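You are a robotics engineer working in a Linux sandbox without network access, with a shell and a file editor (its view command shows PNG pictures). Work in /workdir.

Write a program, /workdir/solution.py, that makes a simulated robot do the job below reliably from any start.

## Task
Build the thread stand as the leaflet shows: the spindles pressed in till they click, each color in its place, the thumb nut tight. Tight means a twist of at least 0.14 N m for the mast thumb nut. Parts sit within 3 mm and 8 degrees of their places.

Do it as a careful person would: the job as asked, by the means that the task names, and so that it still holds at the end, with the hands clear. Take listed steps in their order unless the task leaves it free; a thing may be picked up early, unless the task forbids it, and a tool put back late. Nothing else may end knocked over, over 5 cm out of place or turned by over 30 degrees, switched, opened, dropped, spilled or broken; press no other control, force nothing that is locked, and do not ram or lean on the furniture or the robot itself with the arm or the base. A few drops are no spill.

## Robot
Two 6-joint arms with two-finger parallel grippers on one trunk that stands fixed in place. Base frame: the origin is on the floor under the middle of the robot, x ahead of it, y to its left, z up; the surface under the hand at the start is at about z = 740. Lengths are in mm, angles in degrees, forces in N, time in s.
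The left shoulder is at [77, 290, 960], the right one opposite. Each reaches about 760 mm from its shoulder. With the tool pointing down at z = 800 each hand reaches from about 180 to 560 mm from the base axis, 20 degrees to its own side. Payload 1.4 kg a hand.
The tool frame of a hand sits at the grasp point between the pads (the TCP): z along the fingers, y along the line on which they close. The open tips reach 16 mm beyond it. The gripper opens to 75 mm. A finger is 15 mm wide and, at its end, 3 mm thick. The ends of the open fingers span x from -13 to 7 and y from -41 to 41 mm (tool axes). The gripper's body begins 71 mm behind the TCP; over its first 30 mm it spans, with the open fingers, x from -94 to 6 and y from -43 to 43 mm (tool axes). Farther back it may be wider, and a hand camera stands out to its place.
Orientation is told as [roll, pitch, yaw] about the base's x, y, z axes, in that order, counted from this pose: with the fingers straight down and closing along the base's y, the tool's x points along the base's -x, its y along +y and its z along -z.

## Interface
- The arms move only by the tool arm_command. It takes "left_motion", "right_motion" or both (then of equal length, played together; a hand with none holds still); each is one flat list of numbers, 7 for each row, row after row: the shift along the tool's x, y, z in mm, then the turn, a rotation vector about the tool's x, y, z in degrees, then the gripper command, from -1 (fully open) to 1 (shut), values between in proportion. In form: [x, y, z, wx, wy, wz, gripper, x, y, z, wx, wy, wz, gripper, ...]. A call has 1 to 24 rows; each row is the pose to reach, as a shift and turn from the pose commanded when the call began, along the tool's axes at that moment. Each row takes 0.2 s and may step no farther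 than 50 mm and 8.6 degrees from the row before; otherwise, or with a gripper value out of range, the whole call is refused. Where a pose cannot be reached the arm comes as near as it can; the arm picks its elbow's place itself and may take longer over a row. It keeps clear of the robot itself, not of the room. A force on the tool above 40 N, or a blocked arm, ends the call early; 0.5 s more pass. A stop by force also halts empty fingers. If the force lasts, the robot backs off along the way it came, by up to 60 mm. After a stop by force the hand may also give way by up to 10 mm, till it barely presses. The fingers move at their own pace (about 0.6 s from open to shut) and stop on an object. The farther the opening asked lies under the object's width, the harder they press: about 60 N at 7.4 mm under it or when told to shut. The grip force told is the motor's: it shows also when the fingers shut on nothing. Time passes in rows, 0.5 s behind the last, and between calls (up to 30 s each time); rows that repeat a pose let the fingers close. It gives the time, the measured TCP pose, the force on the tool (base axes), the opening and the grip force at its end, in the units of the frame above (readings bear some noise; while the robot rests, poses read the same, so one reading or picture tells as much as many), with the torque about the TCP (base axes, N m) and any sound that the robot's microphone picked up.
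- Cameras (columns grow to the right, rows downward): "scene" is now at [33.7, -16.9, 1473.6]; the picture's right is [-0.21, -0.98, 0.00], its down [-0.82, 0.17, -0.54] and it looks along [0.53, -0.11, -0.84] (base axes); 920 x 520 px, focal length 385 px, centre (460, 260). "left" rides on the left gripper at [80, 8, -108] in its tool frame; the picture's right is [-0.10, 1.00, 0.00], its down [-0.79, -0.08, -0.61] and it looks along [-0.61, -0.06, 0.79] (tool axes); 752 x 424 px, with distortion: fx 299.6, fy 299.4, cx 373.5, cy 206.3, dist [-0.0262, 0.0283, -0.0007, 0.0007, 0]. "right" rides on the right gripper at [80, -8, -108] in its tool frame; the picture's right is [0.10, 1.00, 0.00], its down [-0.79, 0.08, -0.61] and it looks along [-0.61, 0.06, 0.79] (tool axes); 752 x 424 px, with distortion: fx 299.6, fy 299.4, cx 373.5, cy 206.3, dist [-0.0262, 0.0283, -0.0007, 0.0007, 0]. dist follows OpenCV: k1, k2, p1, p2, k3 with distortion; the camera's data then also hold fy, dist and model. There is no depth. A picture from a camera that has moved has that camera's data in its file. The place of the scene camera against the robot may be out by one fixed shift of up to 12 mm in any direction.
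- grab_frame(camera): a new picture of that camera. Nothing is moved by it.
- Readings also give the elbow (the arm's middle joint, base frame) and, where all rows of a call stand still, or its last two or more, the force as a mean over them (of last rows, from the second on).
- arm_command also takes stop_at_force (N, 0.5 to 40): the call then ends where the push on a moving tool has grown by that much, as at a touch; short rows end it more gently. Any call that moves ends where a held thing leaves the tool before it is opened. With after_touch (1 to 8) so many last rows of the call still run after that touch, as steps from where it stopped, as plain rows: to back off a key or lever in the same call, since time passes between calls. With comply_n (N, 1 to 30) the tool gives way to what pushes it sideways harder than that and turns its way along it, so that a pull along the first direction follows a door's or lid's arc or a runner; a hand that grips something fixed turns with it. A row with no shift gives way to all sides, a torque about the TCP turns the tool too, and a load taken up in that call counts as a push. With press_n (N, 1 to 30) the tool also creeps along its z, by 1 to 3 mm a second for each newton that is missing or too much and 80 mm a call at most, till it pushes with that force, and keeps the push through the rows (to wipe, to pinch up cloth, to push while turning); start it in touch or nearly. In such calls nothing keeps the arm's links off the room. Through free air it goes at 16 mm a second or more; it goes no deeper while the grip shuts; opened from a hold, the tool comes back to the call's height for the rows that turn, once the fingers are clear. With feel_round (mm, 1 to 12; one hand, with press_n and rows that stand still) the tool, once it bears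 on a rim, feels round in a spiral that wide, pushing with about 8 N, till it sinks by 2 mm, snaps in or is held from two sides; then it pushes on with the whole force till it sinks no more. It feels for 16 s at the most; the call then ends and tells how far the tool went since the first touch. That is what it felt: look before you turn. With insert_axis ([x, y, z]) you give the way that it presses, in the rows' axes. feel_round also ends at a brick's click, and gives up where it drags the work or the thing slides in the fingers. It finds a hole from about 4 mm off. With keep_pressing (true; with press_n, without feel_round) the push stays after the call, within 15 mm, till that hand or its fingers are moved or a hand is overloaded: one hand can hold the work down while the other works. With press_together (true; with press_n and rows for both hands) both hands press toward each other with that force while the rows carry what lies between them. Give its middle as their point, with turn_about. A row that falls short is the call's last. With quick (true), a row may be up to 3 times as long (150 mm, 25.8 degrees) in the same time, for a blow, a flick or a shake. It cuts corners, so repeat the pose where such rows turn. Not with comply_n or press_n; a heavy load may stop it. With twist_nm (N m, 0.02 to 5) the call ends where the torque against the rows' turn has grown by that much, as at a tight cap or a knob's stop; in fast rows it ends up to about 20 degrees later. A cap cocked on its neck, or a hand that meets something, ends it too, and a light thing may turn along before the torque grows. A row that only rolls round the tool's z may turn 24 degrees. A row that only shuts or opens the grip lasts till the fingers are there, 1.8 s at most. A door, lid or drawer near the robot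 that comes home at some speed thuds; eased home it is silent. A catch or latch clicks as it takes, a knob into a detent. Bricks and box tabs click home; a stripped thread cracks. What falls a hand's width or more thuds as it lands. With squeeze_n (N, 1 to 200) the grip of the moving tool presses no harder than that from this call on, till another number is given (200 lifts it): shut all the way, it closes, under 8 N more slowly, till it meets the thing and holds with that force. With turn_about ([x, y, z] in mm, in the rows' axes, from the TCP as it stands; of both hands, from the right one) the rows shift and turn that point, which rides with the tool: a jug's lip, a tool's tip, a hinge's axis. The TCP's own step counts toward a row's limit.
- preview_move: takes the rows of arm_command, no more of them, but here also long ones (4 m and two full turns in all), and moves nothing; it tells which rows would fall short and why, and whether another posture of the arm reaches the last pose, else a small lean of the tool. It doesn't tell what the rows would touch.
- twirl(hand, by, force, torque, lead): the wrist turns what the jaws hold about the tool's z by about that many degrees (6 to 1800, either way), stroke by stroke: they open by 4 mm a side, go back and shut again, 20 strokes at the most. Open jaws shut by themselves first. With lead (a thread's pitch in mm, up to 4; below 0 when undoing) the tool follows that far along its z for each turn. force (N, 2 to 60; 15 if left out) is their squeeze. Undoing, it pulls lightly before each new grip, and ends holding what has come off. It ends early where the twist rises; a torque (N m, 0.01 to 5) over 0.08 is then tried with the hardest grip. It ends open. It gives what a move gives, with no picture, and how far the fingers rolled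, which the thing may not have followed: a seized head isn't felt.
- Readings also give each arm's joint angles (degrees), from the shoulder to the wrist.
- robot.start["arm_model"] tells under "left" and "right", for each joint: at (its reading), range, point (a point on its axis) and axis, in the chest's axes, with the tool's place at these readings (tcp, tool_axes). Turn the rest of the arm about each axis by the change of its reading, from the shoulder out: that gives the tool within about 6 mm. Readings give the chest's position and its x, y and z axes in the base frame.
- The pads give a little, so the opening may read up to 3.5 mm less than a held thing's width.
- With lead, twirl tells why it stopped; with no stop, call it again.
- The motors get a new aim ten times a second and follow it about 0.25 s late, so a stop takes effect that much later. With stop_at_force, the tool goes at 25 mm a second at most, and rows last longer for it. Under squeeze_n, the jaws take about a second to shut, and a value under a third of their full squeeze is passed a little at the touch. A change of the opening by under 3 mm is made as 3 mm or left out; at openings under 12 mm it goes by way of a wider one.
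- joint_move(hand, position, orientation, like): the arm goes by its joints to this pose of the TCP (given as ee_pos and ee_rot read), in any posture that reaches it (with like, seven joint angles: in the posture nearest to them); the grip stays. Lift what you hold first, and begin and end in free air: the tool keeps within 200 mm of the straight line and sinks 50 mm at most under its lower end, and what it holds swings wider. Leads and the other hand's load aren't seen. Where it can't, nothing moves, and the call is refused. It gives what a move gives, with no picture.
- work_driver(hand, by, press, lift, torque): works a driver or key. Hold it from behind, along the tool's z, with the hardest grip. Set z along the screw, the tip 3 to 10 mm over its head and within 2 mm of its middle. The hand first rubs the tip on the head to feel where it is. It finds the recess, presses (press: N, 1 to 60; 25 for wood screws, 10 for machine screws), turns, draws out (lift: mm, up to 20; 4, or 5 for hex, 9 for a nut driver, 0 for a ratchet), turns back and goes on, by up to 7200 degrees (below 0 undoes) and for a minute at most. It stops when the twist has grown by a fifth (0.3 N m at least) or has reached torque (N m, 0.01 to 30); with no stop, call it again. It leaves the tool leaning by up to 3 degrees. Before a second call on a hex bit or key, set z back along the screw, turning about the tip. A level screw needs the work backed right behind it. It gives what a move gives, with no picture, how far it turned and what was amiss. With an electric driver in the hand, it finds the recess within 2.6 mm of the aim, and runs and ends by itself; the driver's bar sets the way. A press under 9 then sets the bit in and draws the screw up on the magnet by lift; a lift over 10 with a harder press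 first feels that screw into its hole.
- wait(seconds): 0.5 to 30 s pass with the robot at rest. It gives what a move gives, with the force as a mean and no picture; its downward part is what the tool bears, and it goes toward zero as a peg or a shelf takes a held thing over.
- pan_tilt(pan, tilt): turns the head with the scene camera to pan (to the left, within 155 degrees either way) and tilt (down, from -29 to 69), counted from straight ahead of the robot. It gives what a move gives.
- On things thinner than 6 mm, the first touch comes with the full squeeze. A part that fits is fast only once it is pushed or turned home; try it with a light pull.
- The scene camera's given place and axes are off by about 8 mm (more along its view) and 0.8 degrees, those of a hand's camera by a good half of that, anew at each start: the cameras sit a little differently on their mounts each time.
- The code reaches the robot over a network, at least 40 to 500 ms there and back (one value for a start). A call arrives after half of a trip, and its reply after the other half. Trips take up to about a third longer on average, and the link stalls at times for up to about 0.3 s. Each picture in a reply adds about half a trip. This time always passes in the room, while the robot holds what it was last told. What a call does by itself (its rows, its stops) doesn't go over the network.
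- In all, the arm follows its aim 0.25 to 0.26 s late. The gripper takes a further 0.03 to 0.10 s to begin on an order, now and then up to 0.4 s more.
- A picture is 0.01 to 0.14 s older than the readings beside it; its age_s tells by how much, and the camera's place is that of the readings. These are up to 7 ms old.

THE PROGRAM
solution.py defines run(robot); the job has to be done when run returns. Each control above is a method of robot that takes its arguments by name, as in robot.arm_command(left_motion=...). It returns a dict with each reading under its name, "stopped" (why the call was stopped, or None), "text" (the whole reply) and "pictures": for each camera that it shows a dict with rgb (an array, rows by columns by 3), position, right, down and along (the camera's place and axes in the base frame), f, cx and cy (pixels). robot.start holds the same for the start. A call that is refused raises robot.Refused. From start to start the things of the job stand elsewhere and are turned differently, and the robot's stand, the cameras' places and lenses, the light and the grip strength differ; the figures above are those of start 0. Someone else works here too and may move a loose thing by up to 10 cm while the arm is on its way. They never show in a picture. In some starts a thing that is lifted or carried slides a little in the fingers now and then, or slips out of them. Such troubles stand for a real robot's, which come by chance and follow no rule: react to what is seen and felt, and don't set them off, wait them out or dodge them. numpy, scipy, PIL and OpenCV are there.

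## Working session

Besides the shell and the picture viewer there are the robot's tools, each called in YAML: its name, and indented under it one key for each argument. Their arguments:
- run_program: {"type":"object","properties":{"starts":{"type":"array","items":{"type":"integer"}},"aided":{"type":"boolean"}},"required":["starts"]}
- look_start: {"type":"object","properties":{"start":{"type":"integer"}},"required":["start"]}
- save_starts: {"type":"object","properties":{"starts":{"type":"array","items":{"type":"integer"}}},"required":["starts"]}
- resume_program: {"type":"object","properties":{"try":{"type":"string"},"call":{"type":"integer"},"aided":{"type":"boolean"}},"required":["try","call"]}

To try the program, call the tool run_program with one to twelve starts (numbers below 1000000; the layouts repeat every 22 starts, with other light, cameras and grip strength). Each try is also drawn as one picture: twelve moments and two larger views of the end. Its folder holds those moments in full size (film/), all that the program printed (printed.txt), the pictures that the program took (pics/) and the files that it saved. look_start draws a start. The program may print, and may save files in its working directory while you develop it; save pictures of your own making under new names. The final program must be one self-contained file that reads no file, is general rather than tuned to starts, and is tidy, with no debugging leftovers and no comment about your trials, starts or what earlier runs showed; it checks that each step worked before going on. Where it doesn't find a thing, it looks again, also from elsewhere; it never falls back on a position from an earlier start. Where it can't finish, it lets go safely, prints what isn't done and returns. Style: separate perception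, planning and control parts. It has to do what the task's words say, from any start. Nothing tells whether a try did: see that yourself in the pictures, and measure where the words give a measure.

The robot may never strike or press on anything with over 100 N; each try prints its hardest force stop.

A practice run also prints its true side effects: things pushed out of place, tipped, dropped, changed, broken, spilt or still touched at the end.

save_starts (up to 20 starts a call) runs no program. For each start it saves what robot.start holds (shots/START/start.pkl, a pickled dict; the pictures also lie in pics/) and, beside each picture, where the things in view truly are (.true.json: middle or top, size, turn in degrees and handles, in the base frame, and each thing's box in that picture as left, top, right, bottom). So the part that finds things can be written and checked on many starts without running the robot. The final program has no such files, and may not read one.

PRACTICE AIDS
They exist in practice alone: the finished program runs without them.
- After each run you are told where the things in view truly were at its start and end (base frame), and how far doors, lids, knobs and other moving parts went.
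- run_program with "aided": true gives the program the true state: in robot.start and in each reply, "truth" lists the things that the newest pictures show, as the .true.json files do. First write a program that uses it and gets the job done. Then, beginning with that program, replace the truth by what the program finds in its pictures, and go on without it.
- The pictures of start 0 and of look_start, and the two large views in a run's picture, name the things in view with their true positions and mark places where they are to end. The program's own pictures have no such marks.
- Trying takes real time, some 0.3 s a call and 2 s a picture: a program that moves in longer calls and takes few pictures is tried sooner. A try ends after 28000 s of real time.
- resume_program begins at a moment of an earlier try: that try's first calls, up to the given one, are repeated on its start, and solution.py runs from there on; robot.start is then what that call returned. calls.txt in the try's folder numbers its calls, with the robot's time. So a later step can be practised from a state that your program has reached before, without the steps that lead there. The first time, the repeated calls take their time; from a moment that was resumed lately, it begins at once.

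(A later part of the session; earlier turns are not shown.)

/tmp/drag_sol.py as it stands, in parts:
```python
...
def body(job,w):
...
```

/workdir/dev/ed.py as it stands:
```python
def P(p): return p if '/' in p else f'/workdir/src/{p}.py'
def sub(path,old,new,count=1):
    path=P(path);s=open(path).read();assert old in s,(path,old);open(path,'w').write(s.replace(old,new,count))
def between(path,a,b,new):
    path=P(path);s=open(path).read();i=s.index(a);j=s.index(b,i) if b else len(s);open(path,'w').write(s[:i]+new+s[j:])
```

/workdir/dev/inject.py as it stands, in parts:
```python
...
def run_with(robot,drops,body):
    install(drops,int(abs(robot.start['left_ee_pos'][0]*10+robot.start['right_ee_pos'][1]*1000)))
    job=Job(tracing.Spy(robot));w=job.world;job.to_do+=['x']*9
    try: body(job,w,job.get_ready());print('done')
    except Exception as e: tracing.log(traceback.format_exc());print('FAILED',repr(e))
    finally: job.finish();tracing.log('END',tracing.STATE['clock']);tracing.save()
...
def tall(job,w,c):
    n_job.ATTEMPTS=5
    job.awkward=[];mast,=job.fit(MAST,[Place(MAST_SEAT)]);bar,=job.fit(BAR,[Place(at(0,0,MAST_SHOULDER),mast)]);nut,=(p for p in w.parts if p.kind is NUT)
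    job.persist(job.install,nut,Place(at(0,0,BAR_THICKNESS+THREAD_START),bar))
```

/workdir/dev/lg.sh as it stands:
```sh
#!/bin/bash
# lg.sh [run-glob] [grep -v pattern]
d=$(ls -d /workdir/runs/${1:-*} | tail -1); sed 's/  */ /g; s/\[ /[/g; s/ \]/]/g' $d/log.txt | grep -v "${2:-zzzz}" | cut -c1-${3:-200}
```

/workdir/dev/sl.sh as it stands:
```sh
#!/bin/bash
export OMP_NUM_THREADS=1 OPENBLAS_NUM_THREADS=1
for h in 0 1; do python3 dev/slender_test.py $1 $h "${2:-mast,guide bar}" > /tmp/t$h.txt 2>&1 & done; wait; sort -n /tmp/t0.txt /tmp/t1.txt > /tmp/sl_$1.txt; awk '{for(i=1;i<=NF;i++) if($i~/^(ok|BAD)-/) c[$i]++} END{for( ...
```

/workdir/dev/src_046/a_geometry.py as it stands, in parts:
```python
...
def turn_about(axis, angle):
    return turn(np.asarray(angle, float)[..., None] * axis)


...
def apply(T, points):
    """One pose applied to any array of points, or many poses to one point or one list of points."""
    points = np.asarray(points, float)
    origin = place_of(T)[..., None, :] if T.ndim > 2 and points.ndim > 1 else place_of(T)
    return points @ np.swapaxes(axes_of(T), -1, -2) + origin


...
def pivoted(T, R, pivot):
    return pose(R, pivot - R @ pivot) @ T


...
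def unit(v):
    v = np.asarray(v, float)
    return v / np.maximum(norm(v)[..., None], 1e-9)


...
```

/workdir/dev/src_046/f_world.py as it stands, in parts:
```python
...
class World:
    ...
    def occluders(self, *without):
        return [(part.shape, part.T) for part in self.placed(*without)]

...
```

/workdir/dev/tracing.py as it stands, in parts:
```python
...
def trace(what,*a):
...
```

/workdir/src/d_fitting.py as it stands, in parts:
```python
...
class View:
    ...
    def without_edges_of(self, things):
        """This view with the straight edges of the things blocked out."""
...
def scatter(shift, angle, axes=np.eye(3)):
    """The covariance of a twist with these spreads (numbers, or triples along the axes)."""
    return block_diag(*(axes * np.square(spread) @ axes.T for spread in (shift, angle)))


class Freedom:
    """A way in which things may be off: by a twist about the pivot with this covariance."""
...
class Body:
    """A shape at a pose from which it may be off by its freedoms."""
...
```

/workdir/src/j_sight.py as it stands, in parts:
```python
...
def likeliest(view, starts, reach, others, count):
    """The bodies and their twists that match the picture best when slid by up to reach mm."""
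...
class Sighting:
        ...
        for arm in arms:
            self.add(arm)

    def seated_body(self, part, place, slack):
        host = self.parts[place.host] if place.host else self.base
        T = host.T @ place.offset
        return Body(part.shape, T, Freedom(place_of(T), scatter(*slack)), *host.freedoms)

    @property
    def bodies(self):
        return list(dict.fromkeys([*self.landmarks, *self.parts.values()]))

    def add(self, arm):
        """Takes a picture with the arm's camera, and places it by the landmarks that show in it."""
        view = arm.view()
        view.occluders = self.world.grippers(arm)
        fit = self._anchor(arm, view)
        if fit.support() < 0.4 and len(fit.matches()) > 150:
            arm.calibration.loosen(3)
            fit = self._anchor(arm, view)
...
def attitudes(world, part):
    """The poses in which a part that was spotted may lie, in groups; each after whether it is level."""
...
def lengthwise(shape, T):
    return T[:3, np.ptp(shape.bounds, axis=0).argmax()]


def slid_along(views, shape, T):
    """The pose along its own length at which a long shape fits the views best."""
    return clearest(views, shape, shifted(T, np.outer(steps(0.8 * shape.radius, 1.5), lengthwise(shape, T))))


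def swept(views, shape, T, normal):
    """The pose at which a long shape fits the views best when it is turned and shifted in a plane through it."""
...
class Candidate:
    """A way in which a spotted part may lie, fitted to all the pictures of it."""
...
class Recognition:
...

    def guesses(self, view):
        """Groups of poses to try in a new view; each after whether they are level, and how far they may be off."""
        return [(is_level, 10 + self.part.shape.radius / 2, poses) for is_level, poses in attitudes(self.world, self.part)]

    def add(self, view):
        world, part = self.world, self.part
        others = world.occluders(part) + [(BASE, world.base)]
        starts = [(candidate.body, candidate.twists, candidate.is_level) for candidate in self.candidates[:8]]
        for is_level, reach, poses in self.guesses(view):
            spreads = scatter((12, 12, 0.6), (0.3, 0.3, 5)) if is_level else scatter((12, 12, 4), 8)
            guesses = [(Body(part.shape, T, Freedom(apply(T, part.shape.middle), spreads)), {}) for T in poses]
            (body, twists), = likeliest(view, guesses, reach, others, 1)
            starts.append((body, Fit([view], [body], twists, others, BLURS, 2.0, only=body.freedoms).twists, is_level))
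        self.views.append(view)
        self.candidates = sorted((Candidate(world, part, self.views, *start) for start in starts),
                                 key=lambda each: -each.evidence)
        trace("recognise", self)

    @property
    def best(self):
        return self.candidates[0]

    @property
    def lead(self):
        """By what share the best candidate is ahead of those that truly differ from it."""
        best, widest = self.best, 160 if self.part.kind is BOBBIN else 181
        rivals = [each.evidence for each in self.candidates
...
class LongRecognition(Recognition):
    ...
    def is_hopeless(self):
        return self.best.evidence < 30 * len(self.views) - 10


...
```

```bash
cd /workdir && export OMP_NUM_THREADS=1 OPENBLAS_NUM_THREADS=1 && python3 - <<'E'
import sys;sys.path[:0]=['dev']
from ed import *
between('j_sight','''    def guesses(self, view):
        """Groups''','''    @property
    def best(self):''','''    def add(self, view):
        self.views.append(view)
        self._weigh([(each.body, each.twists, each.is_level) for each in self.candidates[:8]] + self._starts())
        trace("recognise", self)

    def _weigh(self, starts, kept=()):
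        candidates = [*kept, *(Candidate(self.world, self.part, self.views, *start) for start in starts)]
        self.candidates = sorted(candidates, key=lambda each: -each.evidence)

    def _starts(self):
        return [self._start(*group, 10 + self.part.shape.radius / 2) for group in attitudes(self.world, self.part)]

    def _start(self, is_level, poses, reach=0):
        """Fits the part to the newest view, from the likeliest of the poses."""
        shape, view = self.part.shape, self.views[-1]
        others = self.world.occluders(self.part) + [(BASE, self.world.base)]
        spreads = scatter((12, 12, 0.6), (0.3, 0.3, 5)) if is_level else scatter((12, 12, 4), 8)
        guesses = [(Body(shape, T, Freedom(apply(T, shape.middle), spreads)), {}) for T in poses]
        (body, twists), = likeliest(view, guesses, reach, others, 1)
        return body, Fit([view], [body], twists, others, BLURS, 2.0, only=body.freedoms).twists, is_level

''')
between('j_sight','''    def guesses(self, view):
        shape = self.part.shape''','''    @property
    def is_sure(self):
        best = self.best
        return''','''    def add(self, view):
        world = self.world
        known = [(BOARD, np.eye(4)), (BOARD_FOOT, np.eye(4)), (BASE, world.base), *world.occluders(self.part)]
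        super().add(view.without_edges_of(known))
        best, along = self.best, lengthwise(self.part.shape, self.best.T)
        turned = pivoted(best.T, turn_about(unit(Z - along[2] * along), (0, 180)), best.middle)
        self._weigh([self._start(best.is_level, [slid_along(self.views, self.part.shape, T)]) for T in turned],
                    self.candidates)
        trace("recognise", self)

    def _starts(self):
        shape = self.part.shape
        guesses = [(is_level, swept(self.views[-1:], shape, poses[len(poses) // 2], Z))
                   for is_level, poses in attitudes(self.world, self.part)]
        for each in self.candidates[:4]:
            sight = each.middle - self.views[np.argmax(each.supports)].eye
            guesses.append((False, swept(self.views, shape, each.T, np.cross(sight, lengthwise(shape, each.T)))))
        return [self._start(is_level, [T]) for is_level, T in guesses]

''')
sub('j_sight','self.best.evidence < 30 * len(self.views) - 10','self.best.evidence < 40 * len(self.views) - 25')
E
dev/sl.sh t; grep -v ok-SURE /tmp/sl_t.txt | grep ", \|hopel\|rror"; dev/sl.sh t spindle; grep -v ok-SURE /tmp/sl_t.txt
```

```text
ok-SURE 42
BAD-open 9
ok-open 14
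86 046_start103 mast [39, 40] ok-open [0.37 0.66] L lead 0.25 ev 178 [ 1. -0. -2.] 6s
94 046_start108 mast [44, 45] BAD-open [0.7  0.61] L lead 0.05 ev 166 [ 0. 20. -0.] 6s
113 046_start8 mast [57, 58] ok-open [0.62 0.67] n lead 0.06 ev 158 [0. 0. 0.] 6s
ok-SURE 24
BAD-hopeless 2
BAD-open 2
ok-open 2
7 039_start1 spin [65] BAD-open [0.45] n lead 0.34 ev 46 [-4.  4.  4.] 2s
13 039_start15 spin [32] BAD-open [0.58] n lead 0.17 ev 54 [-3. -1.  2.] 2s
16 039_start15 spin [61, 62] BAD-hopeless [0.24] L lead 0.00 ev 0 [-4.  2. -1.] 2s
19 039_start2 spin [31, 32, 33] BAD-hopeless [0.36 0.24] n lead 0.13 ev 20 [ 3. -2. -6.] 4s
47 040_start12 spin [42] ok-open [0.57] n lead 0.59 ev 70 [-1. -0.  0.] 2s
56 040_start17 spin [71, 72] ok-open [0.45 0.35] n lead 0.15 ev 58 [-3.  0.  2.] 5s
```

```bash
cd /workdir && sed -i 's/    n_job.ATTEMPTS=5/    n_job.ATTEMPTS=8/' dev/inject.py && cat > solution.py <<'E'
import sys;sys.path[:0]=['/workdir/src','/workdir/dev']
from inject import *
def run(robot): run_with(robot,{'mast':2,'guide bar':2,'thumb nut':2},tall)
E
cat src/m_fitting_in.py src/h_control.py
```

```text
import numpy as np
from l_finding import *
from tracing import trace

# ======================================================================== control: putting the parts together

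SNUG, TIGHT = 0.11, 0.2  # N m


def measure_held(world, arm, place, looks, is_posted):
    """Corrects where the held part is over its place, by its hand's camera and up to so many looks of the other's.

    Tells whether it showed from two sides.
    """
    part, helper = arm.held, other_arm(world, arm)
    foot = apply(world.pose_of(place), (part.kind.entry + HOVER + part.shape.bounds[0][2]) * Z)
    sighting, tried = HeldSighting(world, arm), [foot - place_of(arm.tool @ arm.mount)]
    for look in range(looks):
        if look or not is_posted:
            is_moved = post_lookout(world, [helper], foot, subjects=[part, place.host], sights=tried, elevation=35.0,
                                    distance=180.0)
            if look and not is_moved:
                break
        sighting.add_side_view(helper)
        tried = [*sighting.sights, foot - sighting.views[-1].eye]
        if sighting.doubt < 0.55:
            break
    sighting.conclude()
    check_grip(arm)
    trace("note", "measured", len(sighting.views), len(sighting.sights), round(sighting.doubt, 2))
    if looks > 1 and sighting.doubt > 1.5:
        arm.calibration.loosen(9)
        if not sighting.sights:
            raise Mishap("the stand isn't where it was")
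    return sighting.doubt <= 1.5


def line_up(world, arm, place):
    """Sets the held part right over its place. Gives the pose that it is to go down to."""
    part, hover, goal = arm.held, arm.held.kind.entry + HOVER, world.pose_of(place)
    if norm(place_of(part.T - raised(goal, hover))) > 15:
        carry_over(world, arm, goal, hover + 10)
    for attempt in range(4):
        is_sure = measure_held(world, arm, place, 3 if attempt else 1, attempt > 0)
        goal = part.kind.like(world.pose_of(place), part.T)
        miss = difference(raised(goal, hover), part.T)
        trace("line_up", arm, part, miss, "")
        arm.settle(raised(goal, hover))
        if attempt and is_sure and norm(miss[:2]) < 3.5 and norm(miss[3:]) < 2.5:
            break
    return goal


def holding_at(arm, goal, height):
    """The tool's pose when the held part is so high over the goal."""
    return raised(goal, height) @ inverse(arm.in_hand)


def rubbing(arm, aim, force, radius, rounds):
    """Aims that press the held part down where this aim has it, and lead it round that place."""
    count = 8 * rounds + 1
    outward = np.minimum(np.linspace(0.6, 1, count), np.arange(count)[::-1])[:, None] * heading(45.0 * np.arange(count))
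    return arm.loaded(shifted(aim, radius * outward), force * (0.4 * outward - Z))


def tap_in(arm, goal, entry):
    """Lowers the held part onto an opening, in the middle and then round it, till it goes in. Else it lifts it off."""
    kind = arm.held.kind
    if height_over(goal, arm.lead) < entry - 2.5:
        return True
    arm.settle(raised(goal, entry + HOVER))
    spots = [np.zeros(3)] * 3 + list(1.1 * heading(np.arange(5) * 144)) + list(2.2 * heading(30 + np.arange(7) * 154))
    way = (place_of(raised(goal, entry - 1.5)) - place_of(arm.lead)) * (0.7, 0.7, 1)
    touching = nudged(arm.aim, difference(arm.calibration.reading_for(shifted(arm.tool, way)), arm.reading))
    above = arm.aim
    for tap, spot in enumerate(spots):
        descent = nudged(above, np.outer(eased(norm(place_of(touching - above)) / 3), difference(touching, above)))
        pressing = arm.loaded(touching, -kind.touch * np.outer((0.35, 0.7, 1), Z))
        arm.must_play(np.r_[[above], descent, pressing, rubbing(arm, touching, kind.touch, 1.0, min(tap, 1))])
        trace("bear", arm, goal)
        if height_over(goal, arm.lead) < entry - 2.5:
            return True
        landed = place_of(arm.lead) - place_of(raised(goal, height_over(goal, arm.lead)))
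        touching = shifted(touching, 0.8 * (spot - landed))
        above = shifted(touching, 6 * Z)
    arm.glide(holding_at(arm, goal, kind.entry + HOVER), pace=3.0)
    return False


def slide_home(arm, goal):
    """Lowers a part that has entered till it sits. Tells whether it does, by the arm's readings."""
    arm.glide(holding_at(arm, goal, -1.5), pace=6.0)
    trace("slid", arm, goal)
    for firmness in (1.0, 1.5, 2.0, 2.5):
        height = height_over(goal, arm.lead)
        if height < 1.5:
            break
        centre = arm.calibration.reading_for(holding_at(arm, goal, height - 1))
        arm.must_play(rubbing(arm, centre, firmness * arm.held.kind.touch, firmness, 2))
        trace("rub", arm, goal)
    return height_over(goal, arm.lead) < 3.0 and norm(place_of(arm.lead - goal)[:2]) < 4


def is_well_in(world, arm, place):
    """Whether the cameras show the held part so far in its place that it is safer let go than drawn out."""
    arm.relax()
    measure_held(world, arm, place, 1, True)
    miss = difference(arm.held.T, world.pose_of(place))
    trace("note", "well in?", miss)
    return norm(miss[:2]) < 4 and miss[2] < 0.6 * arm.held.kind.entries[-1]


def is_fast(arm):
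    """Whether the held part stays down under a light pull."""
    start, low = arm.aim, arm.lead
    arm.must_play(arm.loaded(arm.reading, np.outer((0.5, 1, 1.5, 2, 2.5, 2.5), Z)))
    rise = height_over(low, arm.lead)
    trace("note", "pulled", rise)
    arm.nudge(difference(start, arm.aim), pace=4.0)
    return rise < 2.5


def click_in(arm, goal):
    """Pushes the held part down its axis, harder each time, till it clicks. Tells whether it went home."""
    shares = np.r_[eased(7), 1, 1, 1, 1 - eased(6)]
    for force in (24, 30, 35):
        if arm.link.has_heard_click:
            return True
        arm.play(arm.loaded(arm.reading, -np.outer(np.maximum(shares * force, 3), axis_of(goal))))
        trace("pressed", arm, goal)
    return arm.link.has_heard_click or is_fast(arm)


def enter(world, arm, place):
    """Brings the held part into the mouth of its place. Gives the pose that it is to go down to.

    A cone's wide mouth needs no feeling for.
    """
    part = arm.held
    for _ in range(2):
        goal = line_up(world, arm, place)
        world.base_was_touched()
        if part.kind is CONE or all(tap_in(arm, goal, entry) for entry in part.kind.entries):
            return goal
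    raise Mishap(f"the {part.name} doesn't go in")


def stands_in(world, part, place):
    """Whether the part is in line with its place, and some way in."""
    miss = difference(part.T, part.kind.like(world.pose_of(place), part.T))
    return norm(miss[:2]) < 5 and miss[2] < part.kind.entry - 2 and norm(miss[3:5]) < 20


def put_in(world, arm, place):
    """Fits the held part to its place and lets go.

    A hand that pressed a spindle from the side would shove the base; it only sets it in, to be taken anew from above.
    """
    part = arm.held
    arm.link.heard.clear()
    was_in = part.has_to_click and stands_in(world, part, place)
    goal = part.kind.like(world.pose_of(place), part.T) if was_in else enter(world, arm, place)
    if was_in or part.has_to_click and angle_between(axis_of(arm.tool), -Z) < 52:
        world.base_was_touched()
        if not click_in(arm, goal):
            raise Mishap(f"the {part.name} doesn't click")
        part.has_to_click = False
    elif slide_home(arm, goal) or is_well_in(world, arm, place):
        part.has_to_click &= not arm.link.has_heard_click
    else:
        raise Mishap(f"the {part.name} sticks on its way in")
    let_go(arm)
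    part.level, part.doubt = False, 12.0


def centre_bar(world, bar, skew):
    """Turns the bar within its play to this skew from the base, by shutting two fingers on one of its wires."""
    goal = pose(turn_about(Z, skew) @ axes_of(world.base), place_of(bar.T))
    plan = plan_pinch(world, bar, goal)
    if plan is None:
        raise Mishap("no hand can get at the guide bar's wires")
    arm, tool = plan
    park(world, other_arm(world, arm))
    arm.open_to(PINCH_OPENING)
    travel(world, arm, backed(tool, BACK_OFF))
    for distance in (20, 0):
        see_stand(world, arm)
        tool = shifted(tool, place_of(bar.T) - place_of(goal))
        goal = pose(axes_of(goal), place_of(bar.T))
        arm.glide(backed(tool, distance), pace=5.0)
    arm.settle(tool, across=0.8, along=3.0)
    arm.close(20)
    arm.open_to(PINCH_OPENING)
    arm.glide(backed(tool, BACK_OFF), pace=6.0)
    see_stand(world, arm)
    trace("note", "bar", world.skew_of(bar))


class Screwing:
    """Turns the nut on its thread, stroke by stroke."""

    OPENING = 42.0

    def __init__(self, world, nut):
        self.world, self.nut, self.bar = world, nut, nut.place.host
        plan = plan_strokes(world, nut)
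        if plan is None:
            raise Mishap("no hand can turn the thumb nut")
        self.arm, self.grip, self.first, self.last = plan
        self.angle = self.halfway = (self.first + self.last) / 2

    def _tools(self, angles):
        return pose(turn_about(Z, angles), place_of(self.nut.T)) @ self.grip.holding

    @property
    def gap(self):
        return height_over(self.bar.T, self.nut.T) - BAR_THICKNESS

    def look(self):
        """Corrects where the nut is; from halfway through a stroke if the bar hides it from here."""
        if see_stand(self.world, self.arm, self.nut):
            self.nut.place.offset = at(0, 0, BAR_THICKNESS + self.gap)
            trace("gap", self)
        elif self.angle != self.halfway:
            angle = self.angle
            self.swing(self.halfway)
            self.look()
            self.swing(angle)
        else:
            self.world.unseat(self.nut)
            raise Mishap("the thumb nut doesn't show on the mast")

    def approach(self):
        """Brings the open fingers round the nut in mid-stroke, where the arm has most room, and turns them back."""
        park(self.world, other_arm(self.world, self.arm))
        self.arm.open_to(self.OPENING)
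        travel(self.world, self.arm, backed(self._tools(self.halfway), BACK_OFF))
        for distance in (20, 0):
            self.look()
            self.arm.glide(backed(self._tools(self.halfway), distance), pace=5.0)
        self.swing((self.halfway + self.first) / 2)
        self.look()
        self.swing(self.first)

    def swing(self, angle):
        angles = self.angle + (angle - self.angle) * eased(abs(angle - self.angle) / 6)
        self.arm.must_play(self.arm.calibration.reading_for(self._tools(angles)))
        self.angle = angle

    def leave(self):
        self.swing(self.halfway)
        self.arm.glide(backed(self.arm.tool, BACK_OFF), pace=6.0)

    def stroke(self, squeeze, torque, span):
        """Grips the nut, turns it by span degrees at most and goes back.

        Gives the angle at which it resisted with the torque; infinity if it didn't.
        """
        arm, start = self.arm, self._tools(self.first)
        arm.settle(start, across=1.5, along=1.5, tries=3)
        angles = self.first + max(self.last - self.first, -span) * eased(13.3)
        aims = arm.calibration.reading_for(self._tools(angles))
        has_resisted = arm.close_and_twist(squeeze, aims, torque)
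        trace("stroke", self, squeeze, has_resisted)
        if not self.grip.fits(arm.opening):
            raise Mishap("the fingers missed the thumb nut")
        reached = norm(difference(aims, arm.reading)[:, 3:]).argmin()
        arm.open_to(self.OPENING, aims[reached::-1])
        return self.first - angles[reached] if has_resisted else np.inf

    def run_down(self, gap):
        """Spins the nut with a light grip till it is within gap mm of the bar, or resists."""
        for _ in range(14):
            self.look()
            strokes = int(np.clip((self.gap - gap) / 0.5, 1, 4))
            if self.gap < gap or any(self.stroke(20, SNUG, 120) < 120 for _ in range(strokes)) and self.gap < 1.5:
                return
        raise Mishap("the thumb nut doesn't go down its thread")

    def tighten(self):
        """Turns the nut home, then on in short strokes till it stands fast against well over the twist asked for."""
        for _ in range(10):
            if self.stroke(20, SNUG, 120) < 120:
                break
            self.look()
        for squeeze in (32, 32, 32, 38, 38, 44, 44, 50, 50, 60):
            self.look()
            if self.stroke(squeeze, TIGHT, 25) < 9:
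                return self.look()
        raise Mishap("the thumb nut doesn't get tight")
import numpy as np
from scipy.spatial.transform import Rotation
from a_geometry import *
from b_kinematics import *
from c_things import *
from d_fitting import *
from e_calibration import *
from f_world import *

# ======================================================================== control: the arms


class Link:
    """The robot's controls, its latest readings, and what its microphone picked up."""

    def __init__(self, robot):
        self.robot, self.readings, self.arms, self.heard = robot, robot.start, [], []

    def call(self, name, **arguments):
        try:
            reply = getattr(self.robot, name)(**arguments)
        except self.robot.Refused as refusal:
            raise Mishap(f"{name} was refused: {refusal}")
        self.heard += [line for line in reply["text"].splitlines() if line.startswith("heard")]
        if "left_ee_pos" in reply:
            self.readings = reply
            for arm in self.arms:
                arm.update()
        return reply

    @property
    def has_heard_click(self):
        return any("snap" in sound or "click" in sound for sound in self.heard)

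    def view(self, camera):
        return View(self.call("grab_frame", camera=camera)["pictures"][camera])


class Head:
    """The camera on the robot's head, and its pose in the world's frame."""

    def __init__(self, link, camera):
        self.link, self.camera = link, camera

    def view(self):
        """A picture with the arms masked out."""
        view = self.link.view("scene")
        view.camera = self.camera
        for arm in self.link.arms:
            for body in arm.bodies:
                view.blocked |= view.silhouette(*body, grow=8)
        return view


class Arm:
    """One arm with its gripper and camera. Poses are true poses in the world's frame, but for the reading and the aim.

    snags are the postures at which it was held up by something unforeseen.
    """

    STIFFNESS = np.array([80, 80, 80, 10, 10, 10.0])  # of the joints, in N m per radian

    def __init__(self, link, name):
        self.link, self.name = link, name
        self.side = 1 if name == "left" else -1
        self.chain, self.mount = Chain(self.side), camera_mount(self.side)
        self.held, self.in_hand, self.as_gripped = None, None, None
        self.held_width, self.has_slid = 0.0, False
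        self.release_opening, self.snags = FULL_OPENING, []
        self.aim, self.grip = self._reading(), -1.0
        self.calibration = Calibration(self.chain, np.eye(4), self.chain.solve(self.aim))
        self.update()
        link.arms.append(self)

    def read(self, key):
        return np.array(self.link.readings[f"{self.name}_{key}"], float)

    def _reading(self):
        turn = Rotation.from_euler("xyz", self.read("ee_rot"), degrees=True).as_matrix()
        return pose(turn @ DOWN, self.read("ee_pos"))

    def update(self):
        self.reading, self.opening = self._reading(), float(self.read("grip_width"))
        self.posture = self.chain.nearest(self.reading)
        self.calibration.follow(self.posture)
        self.tool = self.calibration.true_pose(self.reading)
        if self.held:
            self.held.T = self.tool @ self.in_hand

    def hold(self, part, in_hand):
        self.held, self.in_hand, self.as_gripped = part, in_hand, in_hand
        self.held_width, self.has_slid = self.opening, False
        self.update()

    def check_hold(self):
        if self.held and self.opening < self.held_width / 3:
            part, self.held = self.held, None
            part.lose()
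            raise Mishap(f"the {part.name} slipped out of the {self.name} hand")

    @property
    def shape(self):
        return hand_shape(self.side, round(self.opening))

    @property
    def bodies(self):
        """The hand and the forearm: their shapes and poses."""
        elbow, wrist = apply(self.calibration.robot_base, self.chain.forward(self.posture)[1][2:4])
        return [(self.shape, self.tool), (FOREARM, pose(swing(Z, wrist - elbow), elbow))]

    @property
    def shoulder(self):
        return apply(self.calibration.robot_base, self.chain.points[0])

    def postures_for(self, tools):
        return self.chain.solve(self.calibration.reading_for(tools, rounds=2))

    def tools_at(self, postures):
        return nudged(self.calibration.robot_base @ self.chain.forward(postures)[0], self.calibration.error(postures))

    def view(self):
        """A picture from the hand's camera, with the gripper masked out."""
        view = self.link.view(self.name)
        view.camera = self.tool @ self.mount
        view.blocked |= view.silhouette(gripper_shape(round(self.opening)), self.tool, grow=3)
        return view

    def play(self, aims, **options):
        """Sends the arm through these aims, one row each. Gives the reason if it was stopped on the way."""
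        aims = self.chain.forward(self.chain.nearest(np.asarray(aims)))[0]
        for first in range(0, len(aims), 24):
            stopped = self._send(inverse(self.aim) @ aims[first:first + 24], **options)
            self.aim = aims[first:first + 24][-1]
            if stopped:
                if self.held:
                    self._send(pose(p=np.zeros((4, 3))))  # fingers that have lost their hold shut meanwhile
                self.aim = self.reading
                self.jump(self.reading)
            self.check_hold()
            if stopped:
                return stopped
        return None

    def _send(self, rows, **options):
        rows = np.c_[place_of(rows), turn_of(axes_of(rows)), np.full(len(rows), self.grip)]
        reply = self.link.call("arm_command", **{self.name + "_motion": rows.ravel().tolist()}, **options)
        return reply["stopped"] or ("a pose is out of reach" if "out of reach" in reply["text"] else None)

    def must_play(self, aims, **options):
        stopped = self.play(aims, **options)
        if stopped:
            self.snags.append(self.posture)
            raise Mishap(f"the {self.name} arm was stopped: {stopped}")

    def jump(self, reading):
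        """Goes by the joints to a reading, which also makes the commanded pose known exactly."""
        q = self.chain.nearest(reading)
        reading = self.chain.forward(q)[0]
        angles = Rotation.from_matrix(axes_of(reading) @ DOWN).as_euler("xyz", degrees=True)
        reply = self.link.call("joint_move", hand=self.name, position=place_of(reading).tolist(),
                               orientation=angles.tolist(), like=[q[0], q[1], 0.0, *q[2:]])
        self.aim = self.reading if reply["stopped"] else reading

    def follow(self, route):
        """Goes through the postures after the first, straight in the joints."""
        start = self.chain.nearest(self.aim)
        for end in route[1:]:
            way = self.chain.forward(np.linspace(start, end, 21))[0]
            moves = difference(way[1:], way[:-1])
            length = 20 * max(norm(moves[:, :3]).max() / 40, norm(moves[:, 3:]).max() / 7.5)
            pieces = int(length / 14) + 1
            shares = np.concatenate([(piece + eased(length / pieces)) / pieces for piece in range(pieces)])
            for postures in np.split(start + np.outer(shares, end - start), pieces):
                self.must_play(self.chain.forward(postures)[0])
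            start = end

    def nudge(self, twist, pace=8.0):
        """Moves the aim by a twist in the robot's axes, in rows of pace mm at most."""
        shares = eased(max(norm(twist[:3]), 4 * norm(twist[3:])) / pace)
        self.must_play(nudged(self.aim, np.outer(shares, twist)))

    def glide(self, T, pace=8.0):
        """Sends the tool straight to T."""
        self.nudge(difference(self.calibration.reading_for(T), self.aim), pace)

    def relax(self):
        """Takes the push off what the hand touches."""
        self.nudge(difference(self.reading, self.aim), pace=5.0)

    @property
    def lead(self):
        """The pose that fine moves go by: that of the held part, else that of the tool."""
        return self.held.T if self.held else self.tool

    def correct(self, twist, pace=3.0):
        """Moves the aim by as much as should give the lead this twist."""
        target = moved(self.tool, twist, place_of(self.lead))
        self.nudge(difference(self.calibration.reading_for(target), self.reading), pace)

    def shift(self, by, pace=8.0):
        self.correct(np.r_[by, 0, 0, 0], pace)

    def settle(self, T, across=0.6, along=2.0, tries=6):
        """Corrects the aim till the lead is at T."""
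        for _ in range(tries):
            miss = difference(T, self.lead)
            if norm(miss[:2]) < across and abs(miss[2]) < along and norm(miss[3:]) < 0.8:
                break
            if norm(miss[:3]) > 45:
                raise Mishap(f"the {self.name} hand isn't where it was sent")
            self.correct(miss * (0.8, 0.8, 0.6, 0.7, 0.7, 0.7))

    def loaded(self, aims, forces):
        """The aims at which the soft joints push with these forces while the lead is where the given aims have it."""
        q = self.chain.nearest(aims)
        T, points, axes = self.chain.forward(q)
        levers = np.cross(axes, place_of(T @ inverse(self.tool) @ self.lead)[..., None, :] - points) / 1000
        torques = (levers * (forces @ axes_of(self.calibration.robot_base))[..., None, :]).sum(-1)
        return self.chain.forward(q + np.degrees(torques / self.STIFFNESS))[0]

    def open_to(self, opening, then=()):
        self.grip = float(np.clip(1 - 2 * opening / FULL_OPENING, -1, 1))
        self.must_play([self.aim, *then])

    def close(self, force, then=()):
        self.grip = 1.0
        self.must_play([self.aim, self.aim, *then], squeeze_n=force)

    def close_and_twist(self, force, aims, torque):
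        """Grips and goes through the aims. Tells whether the torque against their turn grew to this."""
        self.grip = 1.0
        return "torque" in (self.play([self.aim, self.aim, *aims], squeeze_n=force, twist_nm=torque) or "")
```

run_program:
  starts: [8,13,4,19]
  aided: true

```text
start 8: the program ran to its end; ended at 376 s after 161 calls; force stops 0; side effects: none; picture: runs/047_start8/film.png
truly, at the start (base frame, mm): cone holder middle [524.0, 312.0, 765.0], turned 128.0 degrees; red thread cone middle [444.0, -243.0, 780.0], turned -19.0 degrees; cone holder middle [516.0, 230.0, 765.0], turned -84.0 degrees; yellow thread cone middle [598.0, -253.0, 780.0], turned 37.0 degrees; cone holder middle [567.0, 416.0, 765.0], turned -47.0 degrees; blue thread cone middle [447.0, -315.0, 769.0], turned 99.0 degrees; square mast middle [588.0, 265.0, 765.0], turned 46.0 degrees; guide bar middle [577.0, -120.0, 763.0], turned -90.0 degrees; wound bobbin middle [603.0, -5.0, 757.0], turned -20.0 degrees; spindle middle [423.0, 332.0, 797.0], turned -90.0 degrees; spindle middle [423.0, 290.0, 797.0], turned -90.0 degrees; spindle middle [423.0, 248.0, 797.0], turned -90.0 degrees; mast thumb nut middle [394.0, -164.0, 758.0], turned -23.0 degrees; thread stand base middle [455.0, 80.0, 771.0], turned -90.0 degrees; thread stand parts board middle [508.0, 80.0, 753.0], turned -90.0 degrees
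truly, at the end (base frame, mm): cone holder middle [524.0, 312.0, 765.0], turned 128.0 degrees; red thread cone middle [444.0, -243.0, 780.0], turned -19.0 degrees; cone holder middle [516.0, 230.0, 765.0], turned -84.0 degrees; yellow thread cone middle [598.0, -253.0, 780.0], turned 37.0 degrees; cone holder middle [567.0, 416.0, 765.0], turned -47.0 degrees; blue thread cone middle [447.0, -315.0, 769.0], turned 99.0 degrees; square mast middle [359.0, 19.0, 746.0], turned 173.0 degrees; guide bar middle [577.0, -120.0, 763.0], turned -90.0 degrees; wound bobbin middle [603.0, -5.0, 757.0], turned -20.0 degrees; spindle middle [423.0, 332.0, 797.0], turned -90.0 degrees; spindle middle [423.0, 290.0, 797.0], turned -90.0 degrees; spindle middle [423.0, 248.0, 797.0], turned -90.0 degrees; mast thumb nut middle [394.0, -164.0, 758.0], turned -23.0 degrees
Trouble: the mast slipped out of the left hand.
Trouble: the mast lies badly in the hand.
Trouble: the mast lies badly in the hand.
Trouble: the mast lies badly in the hand.
Trouble: the mast lies badly in the hand.
Trouble: the mast lies badly in the hand.
Trouble: the mast slipped out of the left hand.
Trouble: the mast slipped out of the left hand.
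FAILED Mishap('the mast slipped out of the left hand')

start 13: the program ran to its end; ended at 1037 s after 399 calls; force stops 0; side effects: none; picture: runs/047_start13/film.png
truly, at the start (base frame, mm): cone holder middle [488.0, 368.0, 754.0], turned -175.0 degrees; red thread cone middle [340.0, -406.0, 759.0], turned -57.0 degrees; cone holder middle [610.0, 314.0, 765.0], turned -179.0 degrees; yellow thread cone middle [586.0, -351.0, 780.0], turned 28.0 degrees; cone holder middle [696.0, 94.0, 754.0], turned -76.0 degrees; blue thread cone middle [327.0, -194.0, 759.0], turned 91.0 degrees; square mast middle [588.0, 165.0, 765.0], turned 48.0 degrees; guide bar middle [577.0, -220.0, 763.0], turned -90.0 degrees; wound bobbin middle [324.0, 90.0, 746.0], turned 42.0 degrees; spindle middle [423.0, 232.0, 797.0], turned -90.0 degrees; spindle middle [423.0, 190.0, 797.0], turned -90.0 degrees; spindle middle [423.0, 148.0, 797.0], turned -90.0 degrees; mast thumb nut middle [340.0, 10.0, 747.0], turned 62.0 degrees; thread stand base middle [454.0, -20.0, 771.0], turned -90.0 degrees; thread stand parts board middle [508.0, -20.0, 753.0], turned -90.0 degrees
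truly, at the end (base frame, mm): cone holder middle [488.0, 368.0, 754.0], turned -175.0 degrees; red thread cone middle [340.0, -406.0, 759.0], turned -57.0 degrees; cone holder middle [610.0, 314.0, 765.0], turned -179.0 degrees; yellow thread cone middle [586.0, -351.0, 780.0], turned 28.0 degrees; cone holder middle [696.0, 94.0, 754.0], turned -76.0 degrees; blue thread cone middle [327.0, -194.0, 759.0], turned 91.0 degrees; square mast middle [493.0, -20.0, 866.0], turned 0.0 degrees; guide bar middle [462.0, -20.0, 955.0], turned -91.0 degrees; wound bobbin middle [324.0, 90.0, 746.0], turned 42.0 degrees; spindle middle [423.0, 232.0, 797.0], turned -90.0 degrees; spindle middle [423.0, 190.0, 797.0], turned -90.0 degrees; spindle middle [423.0, 148.0, 797.0], turned -90.0 degrees; mast thumb nut middle [435.0, -6.0, 776.0], turned 68.0 degrees; jar sealer middle [315.0, 780.0, 970.0], turned 0.0 degrees; canning lid middle [530.0, 680.0, 951.0], turned -10.0 degrees; jar sealer pump middle [385.0, 800.0, 996.0], slid to -0.0 (shut 0.0, open 40.0)
truly, parts that move: jar sealer head slides from 0 (shut) to 36 (open) mm: 0.2 at the start, 0.2 to 0.2 on the way, 0.2 at the end; jar sealer pump slides from 0 (shut) to 40 (open) mm: -0 at the start, -0 to -0 on the way, -0 at the end
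Trouble: the mast slipped out of the left hand.
Trouble: the mast slipped out of the right hand.
Trouble: the guide bar slipped out of the right hand.
Trouble: the guide bar slipped out of the right hand.
Trouble: the thumb nut slipped out of the right hand.
Trouble: the left arm has no free way.
Trouble: the right arm has no free way.
Trouble: the right arm has no free way.
Trouble: the right arm has no free way.
Trouble: the left arm has no free way.
Trouble: the right arm has no free way.
Trouble: the right arm has no free way.
FAILED Mishap('the right arm has no free way')

start 4: the program ran to its end; ended at 1891 s after 702 calls; force stops 0; side effects: none; picture: runs/047_start4/film.png
truly, at the start (base frame, mm): cone holder middle [413.0, 189.0, 761.0], turned 109.0 degrees; red thread cone middle [377.0, -208.0, 769.0], turned 121.0 degrees; cone holder middle [566.0, 208.0, 765.0], turned -52.0 degrees; yellow thread cone middle [491.0, -327.0, 780.0], turned -2.0 degrees; cone holder middle [523.0, 39.0, 765.0], turned 88.0 degrees; blue thread cone middle [378.0, -430.0, 759.0], turned -80.0 degrees; square mast middle [638.0, 64.0, 765.0], turned 44.0 degrees; guide bar middle [627.0, -320.0, 763.0], turned -90.0 degrees; spindle middle [473.0, 132.0, 797.0], turned -90.0 degrees; spindle middle [473.0, 90.0, 797.0], turned -90.0 degrees; spindle middle [473.0, 48.0, 797.0], turned -90.0 degrees; mast thumb nut middle [419.0, -296.0, 753.0], turned 167.0 degrees; thread stand base middle [504.0, -120.0, 771.0], turned -90.0 degrees; jar sealer middle [365.0, 680.0, 970.0], turned 0.0 degrees; thread stand parts board middle [558.0, -120.0, 753.0], turned -90.0 degrees; jar sealer pump middle [435.0, 700.0, 996.0], slid to -0.0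 (shut 0.0, open 40.0)
truly, at the end (base frame, mm): cone holder middle [413.0, 189.0, 761.0], turned 109.0 degrees; red thread cone middle [377.0, -208.0, 769.0], turned 121.0 degrees; cone holder middle [496.0, 175.0, 765.0], turned -45.0 degrees; yellow thread cone middle [491.0, -327.0, 780.0], turned -2.0 degrees; cone holder middle [460.0, 342.0, 754.0], turned 118.0 degrees; blue thread cone middle [378.0, -430.0, 759.0], turned -80.0 degrees; square mast middle [543.0, -120.0, 866.0], turned -1.0 degrees; guide bar middle [513.0, -120.0, 955.0], turned -91.0 degrees; wound bobbin middle [546.0, -365.0, 757.0], turned -66.0 degrees; spindle middle [473.0, 132.0, 797.0], turned -90.0 degrees; spindle middle [473.0, 90.0, 797.0], turned -90.0 degrees; spindle middle [473.0, 48.0, 797.0], turned -90.0 degrees; mast thumb nut middle [621.0, -112.0, 758.0], turned 98.0 degrees; jar sealer head middle [320.0, 671.0, 1027.0], slid to 0.2 (shut 0.0, open 36.0); jar sealer middle [365.0, 680.0, 970.0], turned 0.0 degrees; canning lid middle [580.0, 580.0, 951.0], turned -10.0 degrees
truly, parts that move: jar sealer pump slides from 0 (shut) to 40 (open) mm: -0 at the start, -0 to -0 on the way, -0 at the end; jar sealer head slides from 0 (shut) to 36 (open) mm: 0.2 at the start, 0.2 to 0.2 on the way, 0.2 at the end
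Trouble: the mast slipped out of the left hand.
Trouble: the mast slipped out of the left hand.
Trouble: the guide bar slipped out of the right hand.
Trouble: the guide bar slipped out of the right hand.
Trouble: the guide bar lies badly in the hand.
Trouble: the guide bar lies badly in the hand.
Trouble: the thumb nut slipped out of the right hand.
Trouble: the left arm has no free way.
Trouble: the left arm has no free way.
Trouble: the left arm has no free way.
Trouble: no hand can get at the thumb nut.
Trouble: the thumb nut doesn't show anywhere.
Trouble: no hand can get at the thumb nut.
Trouble: the thumb nut doesn't show anywhere.
FAILED Mishap("the thumb nut doesn't show anywhere")

start 19: the program ran to its end; ended at 1827 s after 673 calls; force stops 0; side effects: none; picture: runs/047_start19/film.png
truly, at the start (base frame, mm): cone holder middle [510.0, 255.0, 761.0], turned -133.0 degrees; red thread cone middle [485.0, -267.0, 780.0], turned -8.0 degrees; cone holder middle [612.0, 251.0, 762.0], turned 136.0 degrees; yellow thread cone middle [452.0, -449.0, 780.0], turned 88.0 degrees; cone holder middle [727.0, 114.0, 754.0], turned -94.0 degrees; blue thread cone middle [394.0, -231.0, 769.0], turned 143.0 degrees; square mast middle [638.0, 64.0, 765.0], turned 43.0 degrees; guide bar middle [627.0, -320.0, 763.0], turned -90.0 degrees; wound bobbin middle [628.0, -95.0, 757.0], turned -90.0 degrees; spindle middle [473.0, 132.0, 797.0], turned -90.0 degrees; spindle middle [473.0, 90.0, 797.0], turned -90.0 degrees; spindle middle [473.0, 48.0, 797.0], turned -90.0 degrees; mast thumb nut middle [514.0, -343.0, 758.0], turned 133.0 degrees; jar sealer middle [365.0, 680.0, 970.0], turned 0.0 degrees; thread stand base middle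 [504.0, -120.0, 771.0], turned -90.0 degrees; jar sealer pump middle [435.0, 700.0, 996.0], slid to -0.0 (shut 0.0, open 40.0)
truly, at the end (base frame, mm): cone holder middle [510.0, 255.0, 761.0], turned -133.0 degrees; red thread cone middle [485.0, -267.0, 780.0], turned -8.0 degrees; cone holder middle [612.0, 251.0, 762.0], turned 136.0 degrees; yellow thread cone middle [452.0, -449.0, 780.0], turned 88.0 degrees; cone holder middle [476.0, 387.0, 754.0], turned -70.0 degrees; blue thread cone middle [394.0, -231.0, 769.0], turned 143.0 degrees; square mast middle [630.0, -162.0, 757.0], turned -14.0 degrees; guide bar middle [672.0, -300.0, 760.0], turned -90.0 degrees; wound bobbin middle [978.0, -162.0, 746.0], turned 170.0 degrees; spindle middle [473.0, 132.0, 797.0], turned -90.0 degrees; spindle middle [473.0, 90.0, 797.0], turned -90.0 degrees; spindle middle [473.0, 48.0, 797.0], turned -90.0 degrees; mast thumb nut middle [514.0, -343.0, 758.0], turned 133.0 degrees; jar sealer middle [365.0, 680.0, 970.0], turned 0.0 degrees; jar sealer pump middle [435.0, 700.0, 996.0], slid to -0.0 (shut 0.0, open 40.0); canning lid middle [580.0, 580.0, 951.0], turned -10.0 degrees
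truly, parts that move: jar sealer pump slides from 0 (shut) to 40 (open) mm: -0 at the start, -0 to -0 on the way, -0 at the end; jar sealer head slides from 0 (shut) to 36 (open) mm: 0.2 at the start, 0.2 to 0.2 on the way, 0.2 at the end
Trouble: the mast slipped out of the left hand.
Trouble: no hand can get at the mast.
Trouble: no hand can get at the mast.
Trouble: no hand can get at the mast.
Trouble: no hand can get at the mast.
Trouble: the mast doesn't show anywhere.
Trouble: no hand can get at the mast.
Trouble: no hand can get at the mast.
FAILED Mishap('no hand can get at the mast')
```

```bash
cd /workdir && dev/lg.sh "047_start8" "anchor\|conclude\|lookout\| look \| base " 190 | awk -F'[# ]' '$2>44' | head -50; sed -n '/^def plan_staging/,/^def reach_to/p' src/g_planning.py | tail -48
```

```text
#46 PLAN mast [134. 184. 14.] left final=True cost 3.0 az60 tilt23 lean12 hold az0 tilt70 lean0 to [39. 0. 10.]
#55 closed mast w 11.5 g 52.1 off [-0.7 0.6 -0.8 0.2 0. 0.2]
#60 INJECT drop mast [112. 19. 180.]
#62 MISHAP the mast slipped out of the left hand @ check_hold < play < must_play < close < dropping < travel < carry_over < line_up < enter < put_in < install
#70 recognise mast [17] sup [0.55] lvl False lead 0.09 ev 87 - [228. -4. 1.] err[15.3 -4.1 -2.1] tilt 98.9/95
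#70 recognise mast [17] sup [0.66] lvl False lead 0.29 ev 124 - [209. -6. 7.] err[-3.2 -5.5 3.7] tilt 97.0/95
#72 recognise mast [17, 18] sup [0.62 0.56] lvl False lead 0.16 ev 178 SURE [213. -0. 3.] err[0.7 -0.4 -0.3] tilt 95.6/95
#72 recognise mast [17, 18] sup [0.62 0.56] lvl False lead 0.16 ev 178 SURE [213. -0. 3.] err[0.7 -0.4 -0.3] tilt 95.6/95
#72 PLAN mast [213. -0. 3.] left final=False cost 7.0 az-14 tilt40 lean-1 hold az0 tilt136 lean0 to [-146. 148. -5.]
#84 closed mast w 11.2 g 51.8 off [-1.4 1.3 -2.8 0.2 0.1 -0.3]
#85 MISHAP the mast lies badly in the hand @ set_down < fetch < install
#86 MISHAP the mast lies badly in the hand @ carry_over < line_up < enter < put_in < install
#87 MISHAP the mast lies badly in the hand @ carry_over < line_up < enter < put_in < install
#99 set_down mast err[0.2 -2.4 6.4] tilt 97.3/93
#106 recognise mast [22] sup [0.61] lvl True lead 0.10 ev 111 - [-142. -78. -5.] err[3.9 -2. -5.] tilt 90.1/93
#106 recognise mast [22] sup [0.61] lvl True lead 0.10 ev 111 - [-142. -78. -5.] err[3.9 -2. -5.] tilt 90.1/93
#108 recognise mast [22, 23] sup [0.62 0.4] lvl True lead 0.17 ev 139 - [-142. -78. -5.] err[3.3 -2. -4.8] tilt 90.3/93
#108 recognise mast [22, 23] sup [0.62 0.41] lvl True lead 0.18 ev 141 - [-142. -78. -5.] err[3.1 -2. -4.6] tilt 90.5/93
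#111 recognise mast [22, 23, 24] sup [0.62 0.4 0.59] lvl True lead 0.25 ev 239 SURE [-142. -78. -4.] err[3.4 -2.2 -4.5] tilt 90.6/93
#111 recognise mast [22, 23, 24] sup [0.62 0.41 0.61] lvl True lead 0.27 ev 244 SURE [-142. -78. -4.] err[3.2 -2. -4.1] tilt 91.0/93
#111 PLAN mast [-142. -78. -4.] left final=True cost 6.0 az46 tilt11 lean-0 hold az0 tilt80 lean0 to [39. 0. 10.]
#121 closed mast w 11.5 g 51.7 off [0.1 0. 0.8 0. -0.2 0.1]
#123 MISHAP the mast lies badly in the hand @ carry_over < line_up < enter < put_in < install
#124 MISHAP the mast lies badly in the hand @ carry_over < line_up < enter < put_in < install
#130 ! arm_command stopped in row 1 (left hand): the held thing left the tool; the commanded pose is now the measured one
#132 MISHAP the mast slipped out of the left hand @ check_hold < play < must_play < nudge < correct < shift < set_down < put_aside < recover
#141 recognise mast [29] sup [0.63] lvl True lead 0.14 ev 115 - [-142. -76. -5.] err[4. -1.7 -5.] tilt 90.1/93
#141 recognise mast [29] sup [0.63] lvl True lead 0.13 ev 115 - [-143. -76. -5.] err[4. -1.8 -5.] tilt 90.2/93
#144 recognise mast [29, 30] sup [0.64 0.52] lvl False lead 0.15 ev 178 SURE [-146. -75. -1.] err[0.4 -0.7 -1.] tilt 93.4/93
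#144 recognise mast [29, 30] sup [0.64 0.52] lvl False lead 0.15 ev 178 SURE [-146. -75. -1.] err[0.4 -0.7 -1.] tilt 93.4/93
#144 PLAN mast [-146. -75. -1.] left final=True cost 5.2 az90 tilt18 lean-12 hold az0 tilt80 lean0 to [39. 0. 10.]
#153 closed mast w 11.5 g 52.0 off [0.8 0.1 0.9 0.2 -0.2 -0.1]
#157 INJECT drop mast [-112. -54. 65.]
#159 MISHAP the mast slipped out of the left hand @ check_hold < play < must_play < close < dropping < travel < carry_over < line_up < enter < put_in < install
#159 Traceback (most recent call last):
 File "/workdir/dev/inject.py", line 26, in run_with
 try: body(job,w,job.get_ready());print('done')
 ~~~~^^^^^^^^^^^^^^^^^^^^^^^
 File "/workdir/dev/inject.py", line 42, in tall
 job.awkward=[];mast,=job.fit(MAST,[Place(MAST_SEAT)]);bar,=job.fit(BAR,[Place(at(0,0,MAST_SHOULDER),mast)]);nut,=(p for p in w.parts if p.kind is NUT)
 ~~~~~~~^^^^^^^^^^^^^^^^^^^^^^^^^
 File "/workdir/src/n_job.py", line 96, in fit
 self.persist(self.install, part, place)
 ~~~~~~~~~~~~^^^^^^^^^^^^^^^^^^^^^^^^^^^
 File "/workdir/src/n_job.py", line 72, in persist
 raise last
 File "/workdir/src/n_job.py", line 67, in persist
 return action(*arguments)
 File "/workdir/src/n_job.py", line 161, in install
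 put_in(world, arm, place)
                    onward = [Transfer(part, *pair, True).cost for pair in zip(again, places)]
                    onward += [3 * REGRIP_COST + access.costs[handy].min() for access in again] + [9 * REGRIP_COST]
                    if first.cost + REGRIP_COST + min(onward) < limit:
                        best, limit = first, first.cost + REGRIP_COST + min(onward)
        if best and limit < 9 * REGRIP_COST:
            break
    return best


def plan_transfer(world, part, goal, rise):
    """The first transfer on the cheapest way to bring the part to its goal, or None."""
    places = [Access(arm, world, part, goal, False, part.kind.sound, rise, 4.0) for arm in world.arms]
    direct = min((Transfer(part, Access(place.arm, world, part, part.T, True, place.usable), place, True)
                  for place in places), key=lambda transfer: transfer.cost)
    is_good = direct.cost < (1.5 if part.kind.round else 4) * REGRIP_COST
    staging = None if is_good else plan_staging(world, part, places, direct.cost)
    return staging or (direct if np.isfinite(direct.cost) else None)


def stays_handy(world, part, stand):
    """Whether a hand could still take the part well with all of the stand (shapes and poses) built."""
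    later = copy.copy(world)
    later.fixtures = world.fixtures + stand
    later.parts = [other for other in world.parts if other.kind is part.kind]
    return any(Access(arm, later, part, part.T, True, part.kind.sound).costs.min() < 4 for arm in world.arms)


def plan_placing(arm, world, goal, rise):
    """The best of the goal's like poses for the part as it now lies in the hand, or None."""
    part = arm.held
    goals = goal @ part.kind.turns
    openings = np.full(len(goals), arm.release_opening)
    costs = holding_costs(arm, world, part, goal, goals @ inverse(arm.in_hand), openings, rise, 1.5)
    return goals[costs.argmin()] if np.isfinite(costs.min()) else None


def plan_parting(arm, world, is_urgent):
    """A pose at a free spot in which the arm can leave what it holds: at rest or, if need be, low over it; or None."""
    part, azimuths = arm.held, range(0, 360, 30)
    spots = free_spots(world, part, arm)
    goals = [part.kind.resting(spot, tilt, azimuth) for tilt in part.kind.rests for spot in spots
             for azimuth in azimuths[:1 if part.kind.round and not tilt else None]]
    goals += [part.kind.lying(spot + height * Z, turn_about(Z, azimuth) @ axes_of(part.T))
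              for height in (0, 10, 25) for spot in spots for azimuth in azimuths if is_urgent]
    return next((goal for goal in goals if plan_placing(arm, world, goal, LIFT) is not None), None)


def reach_to(world, points):
```

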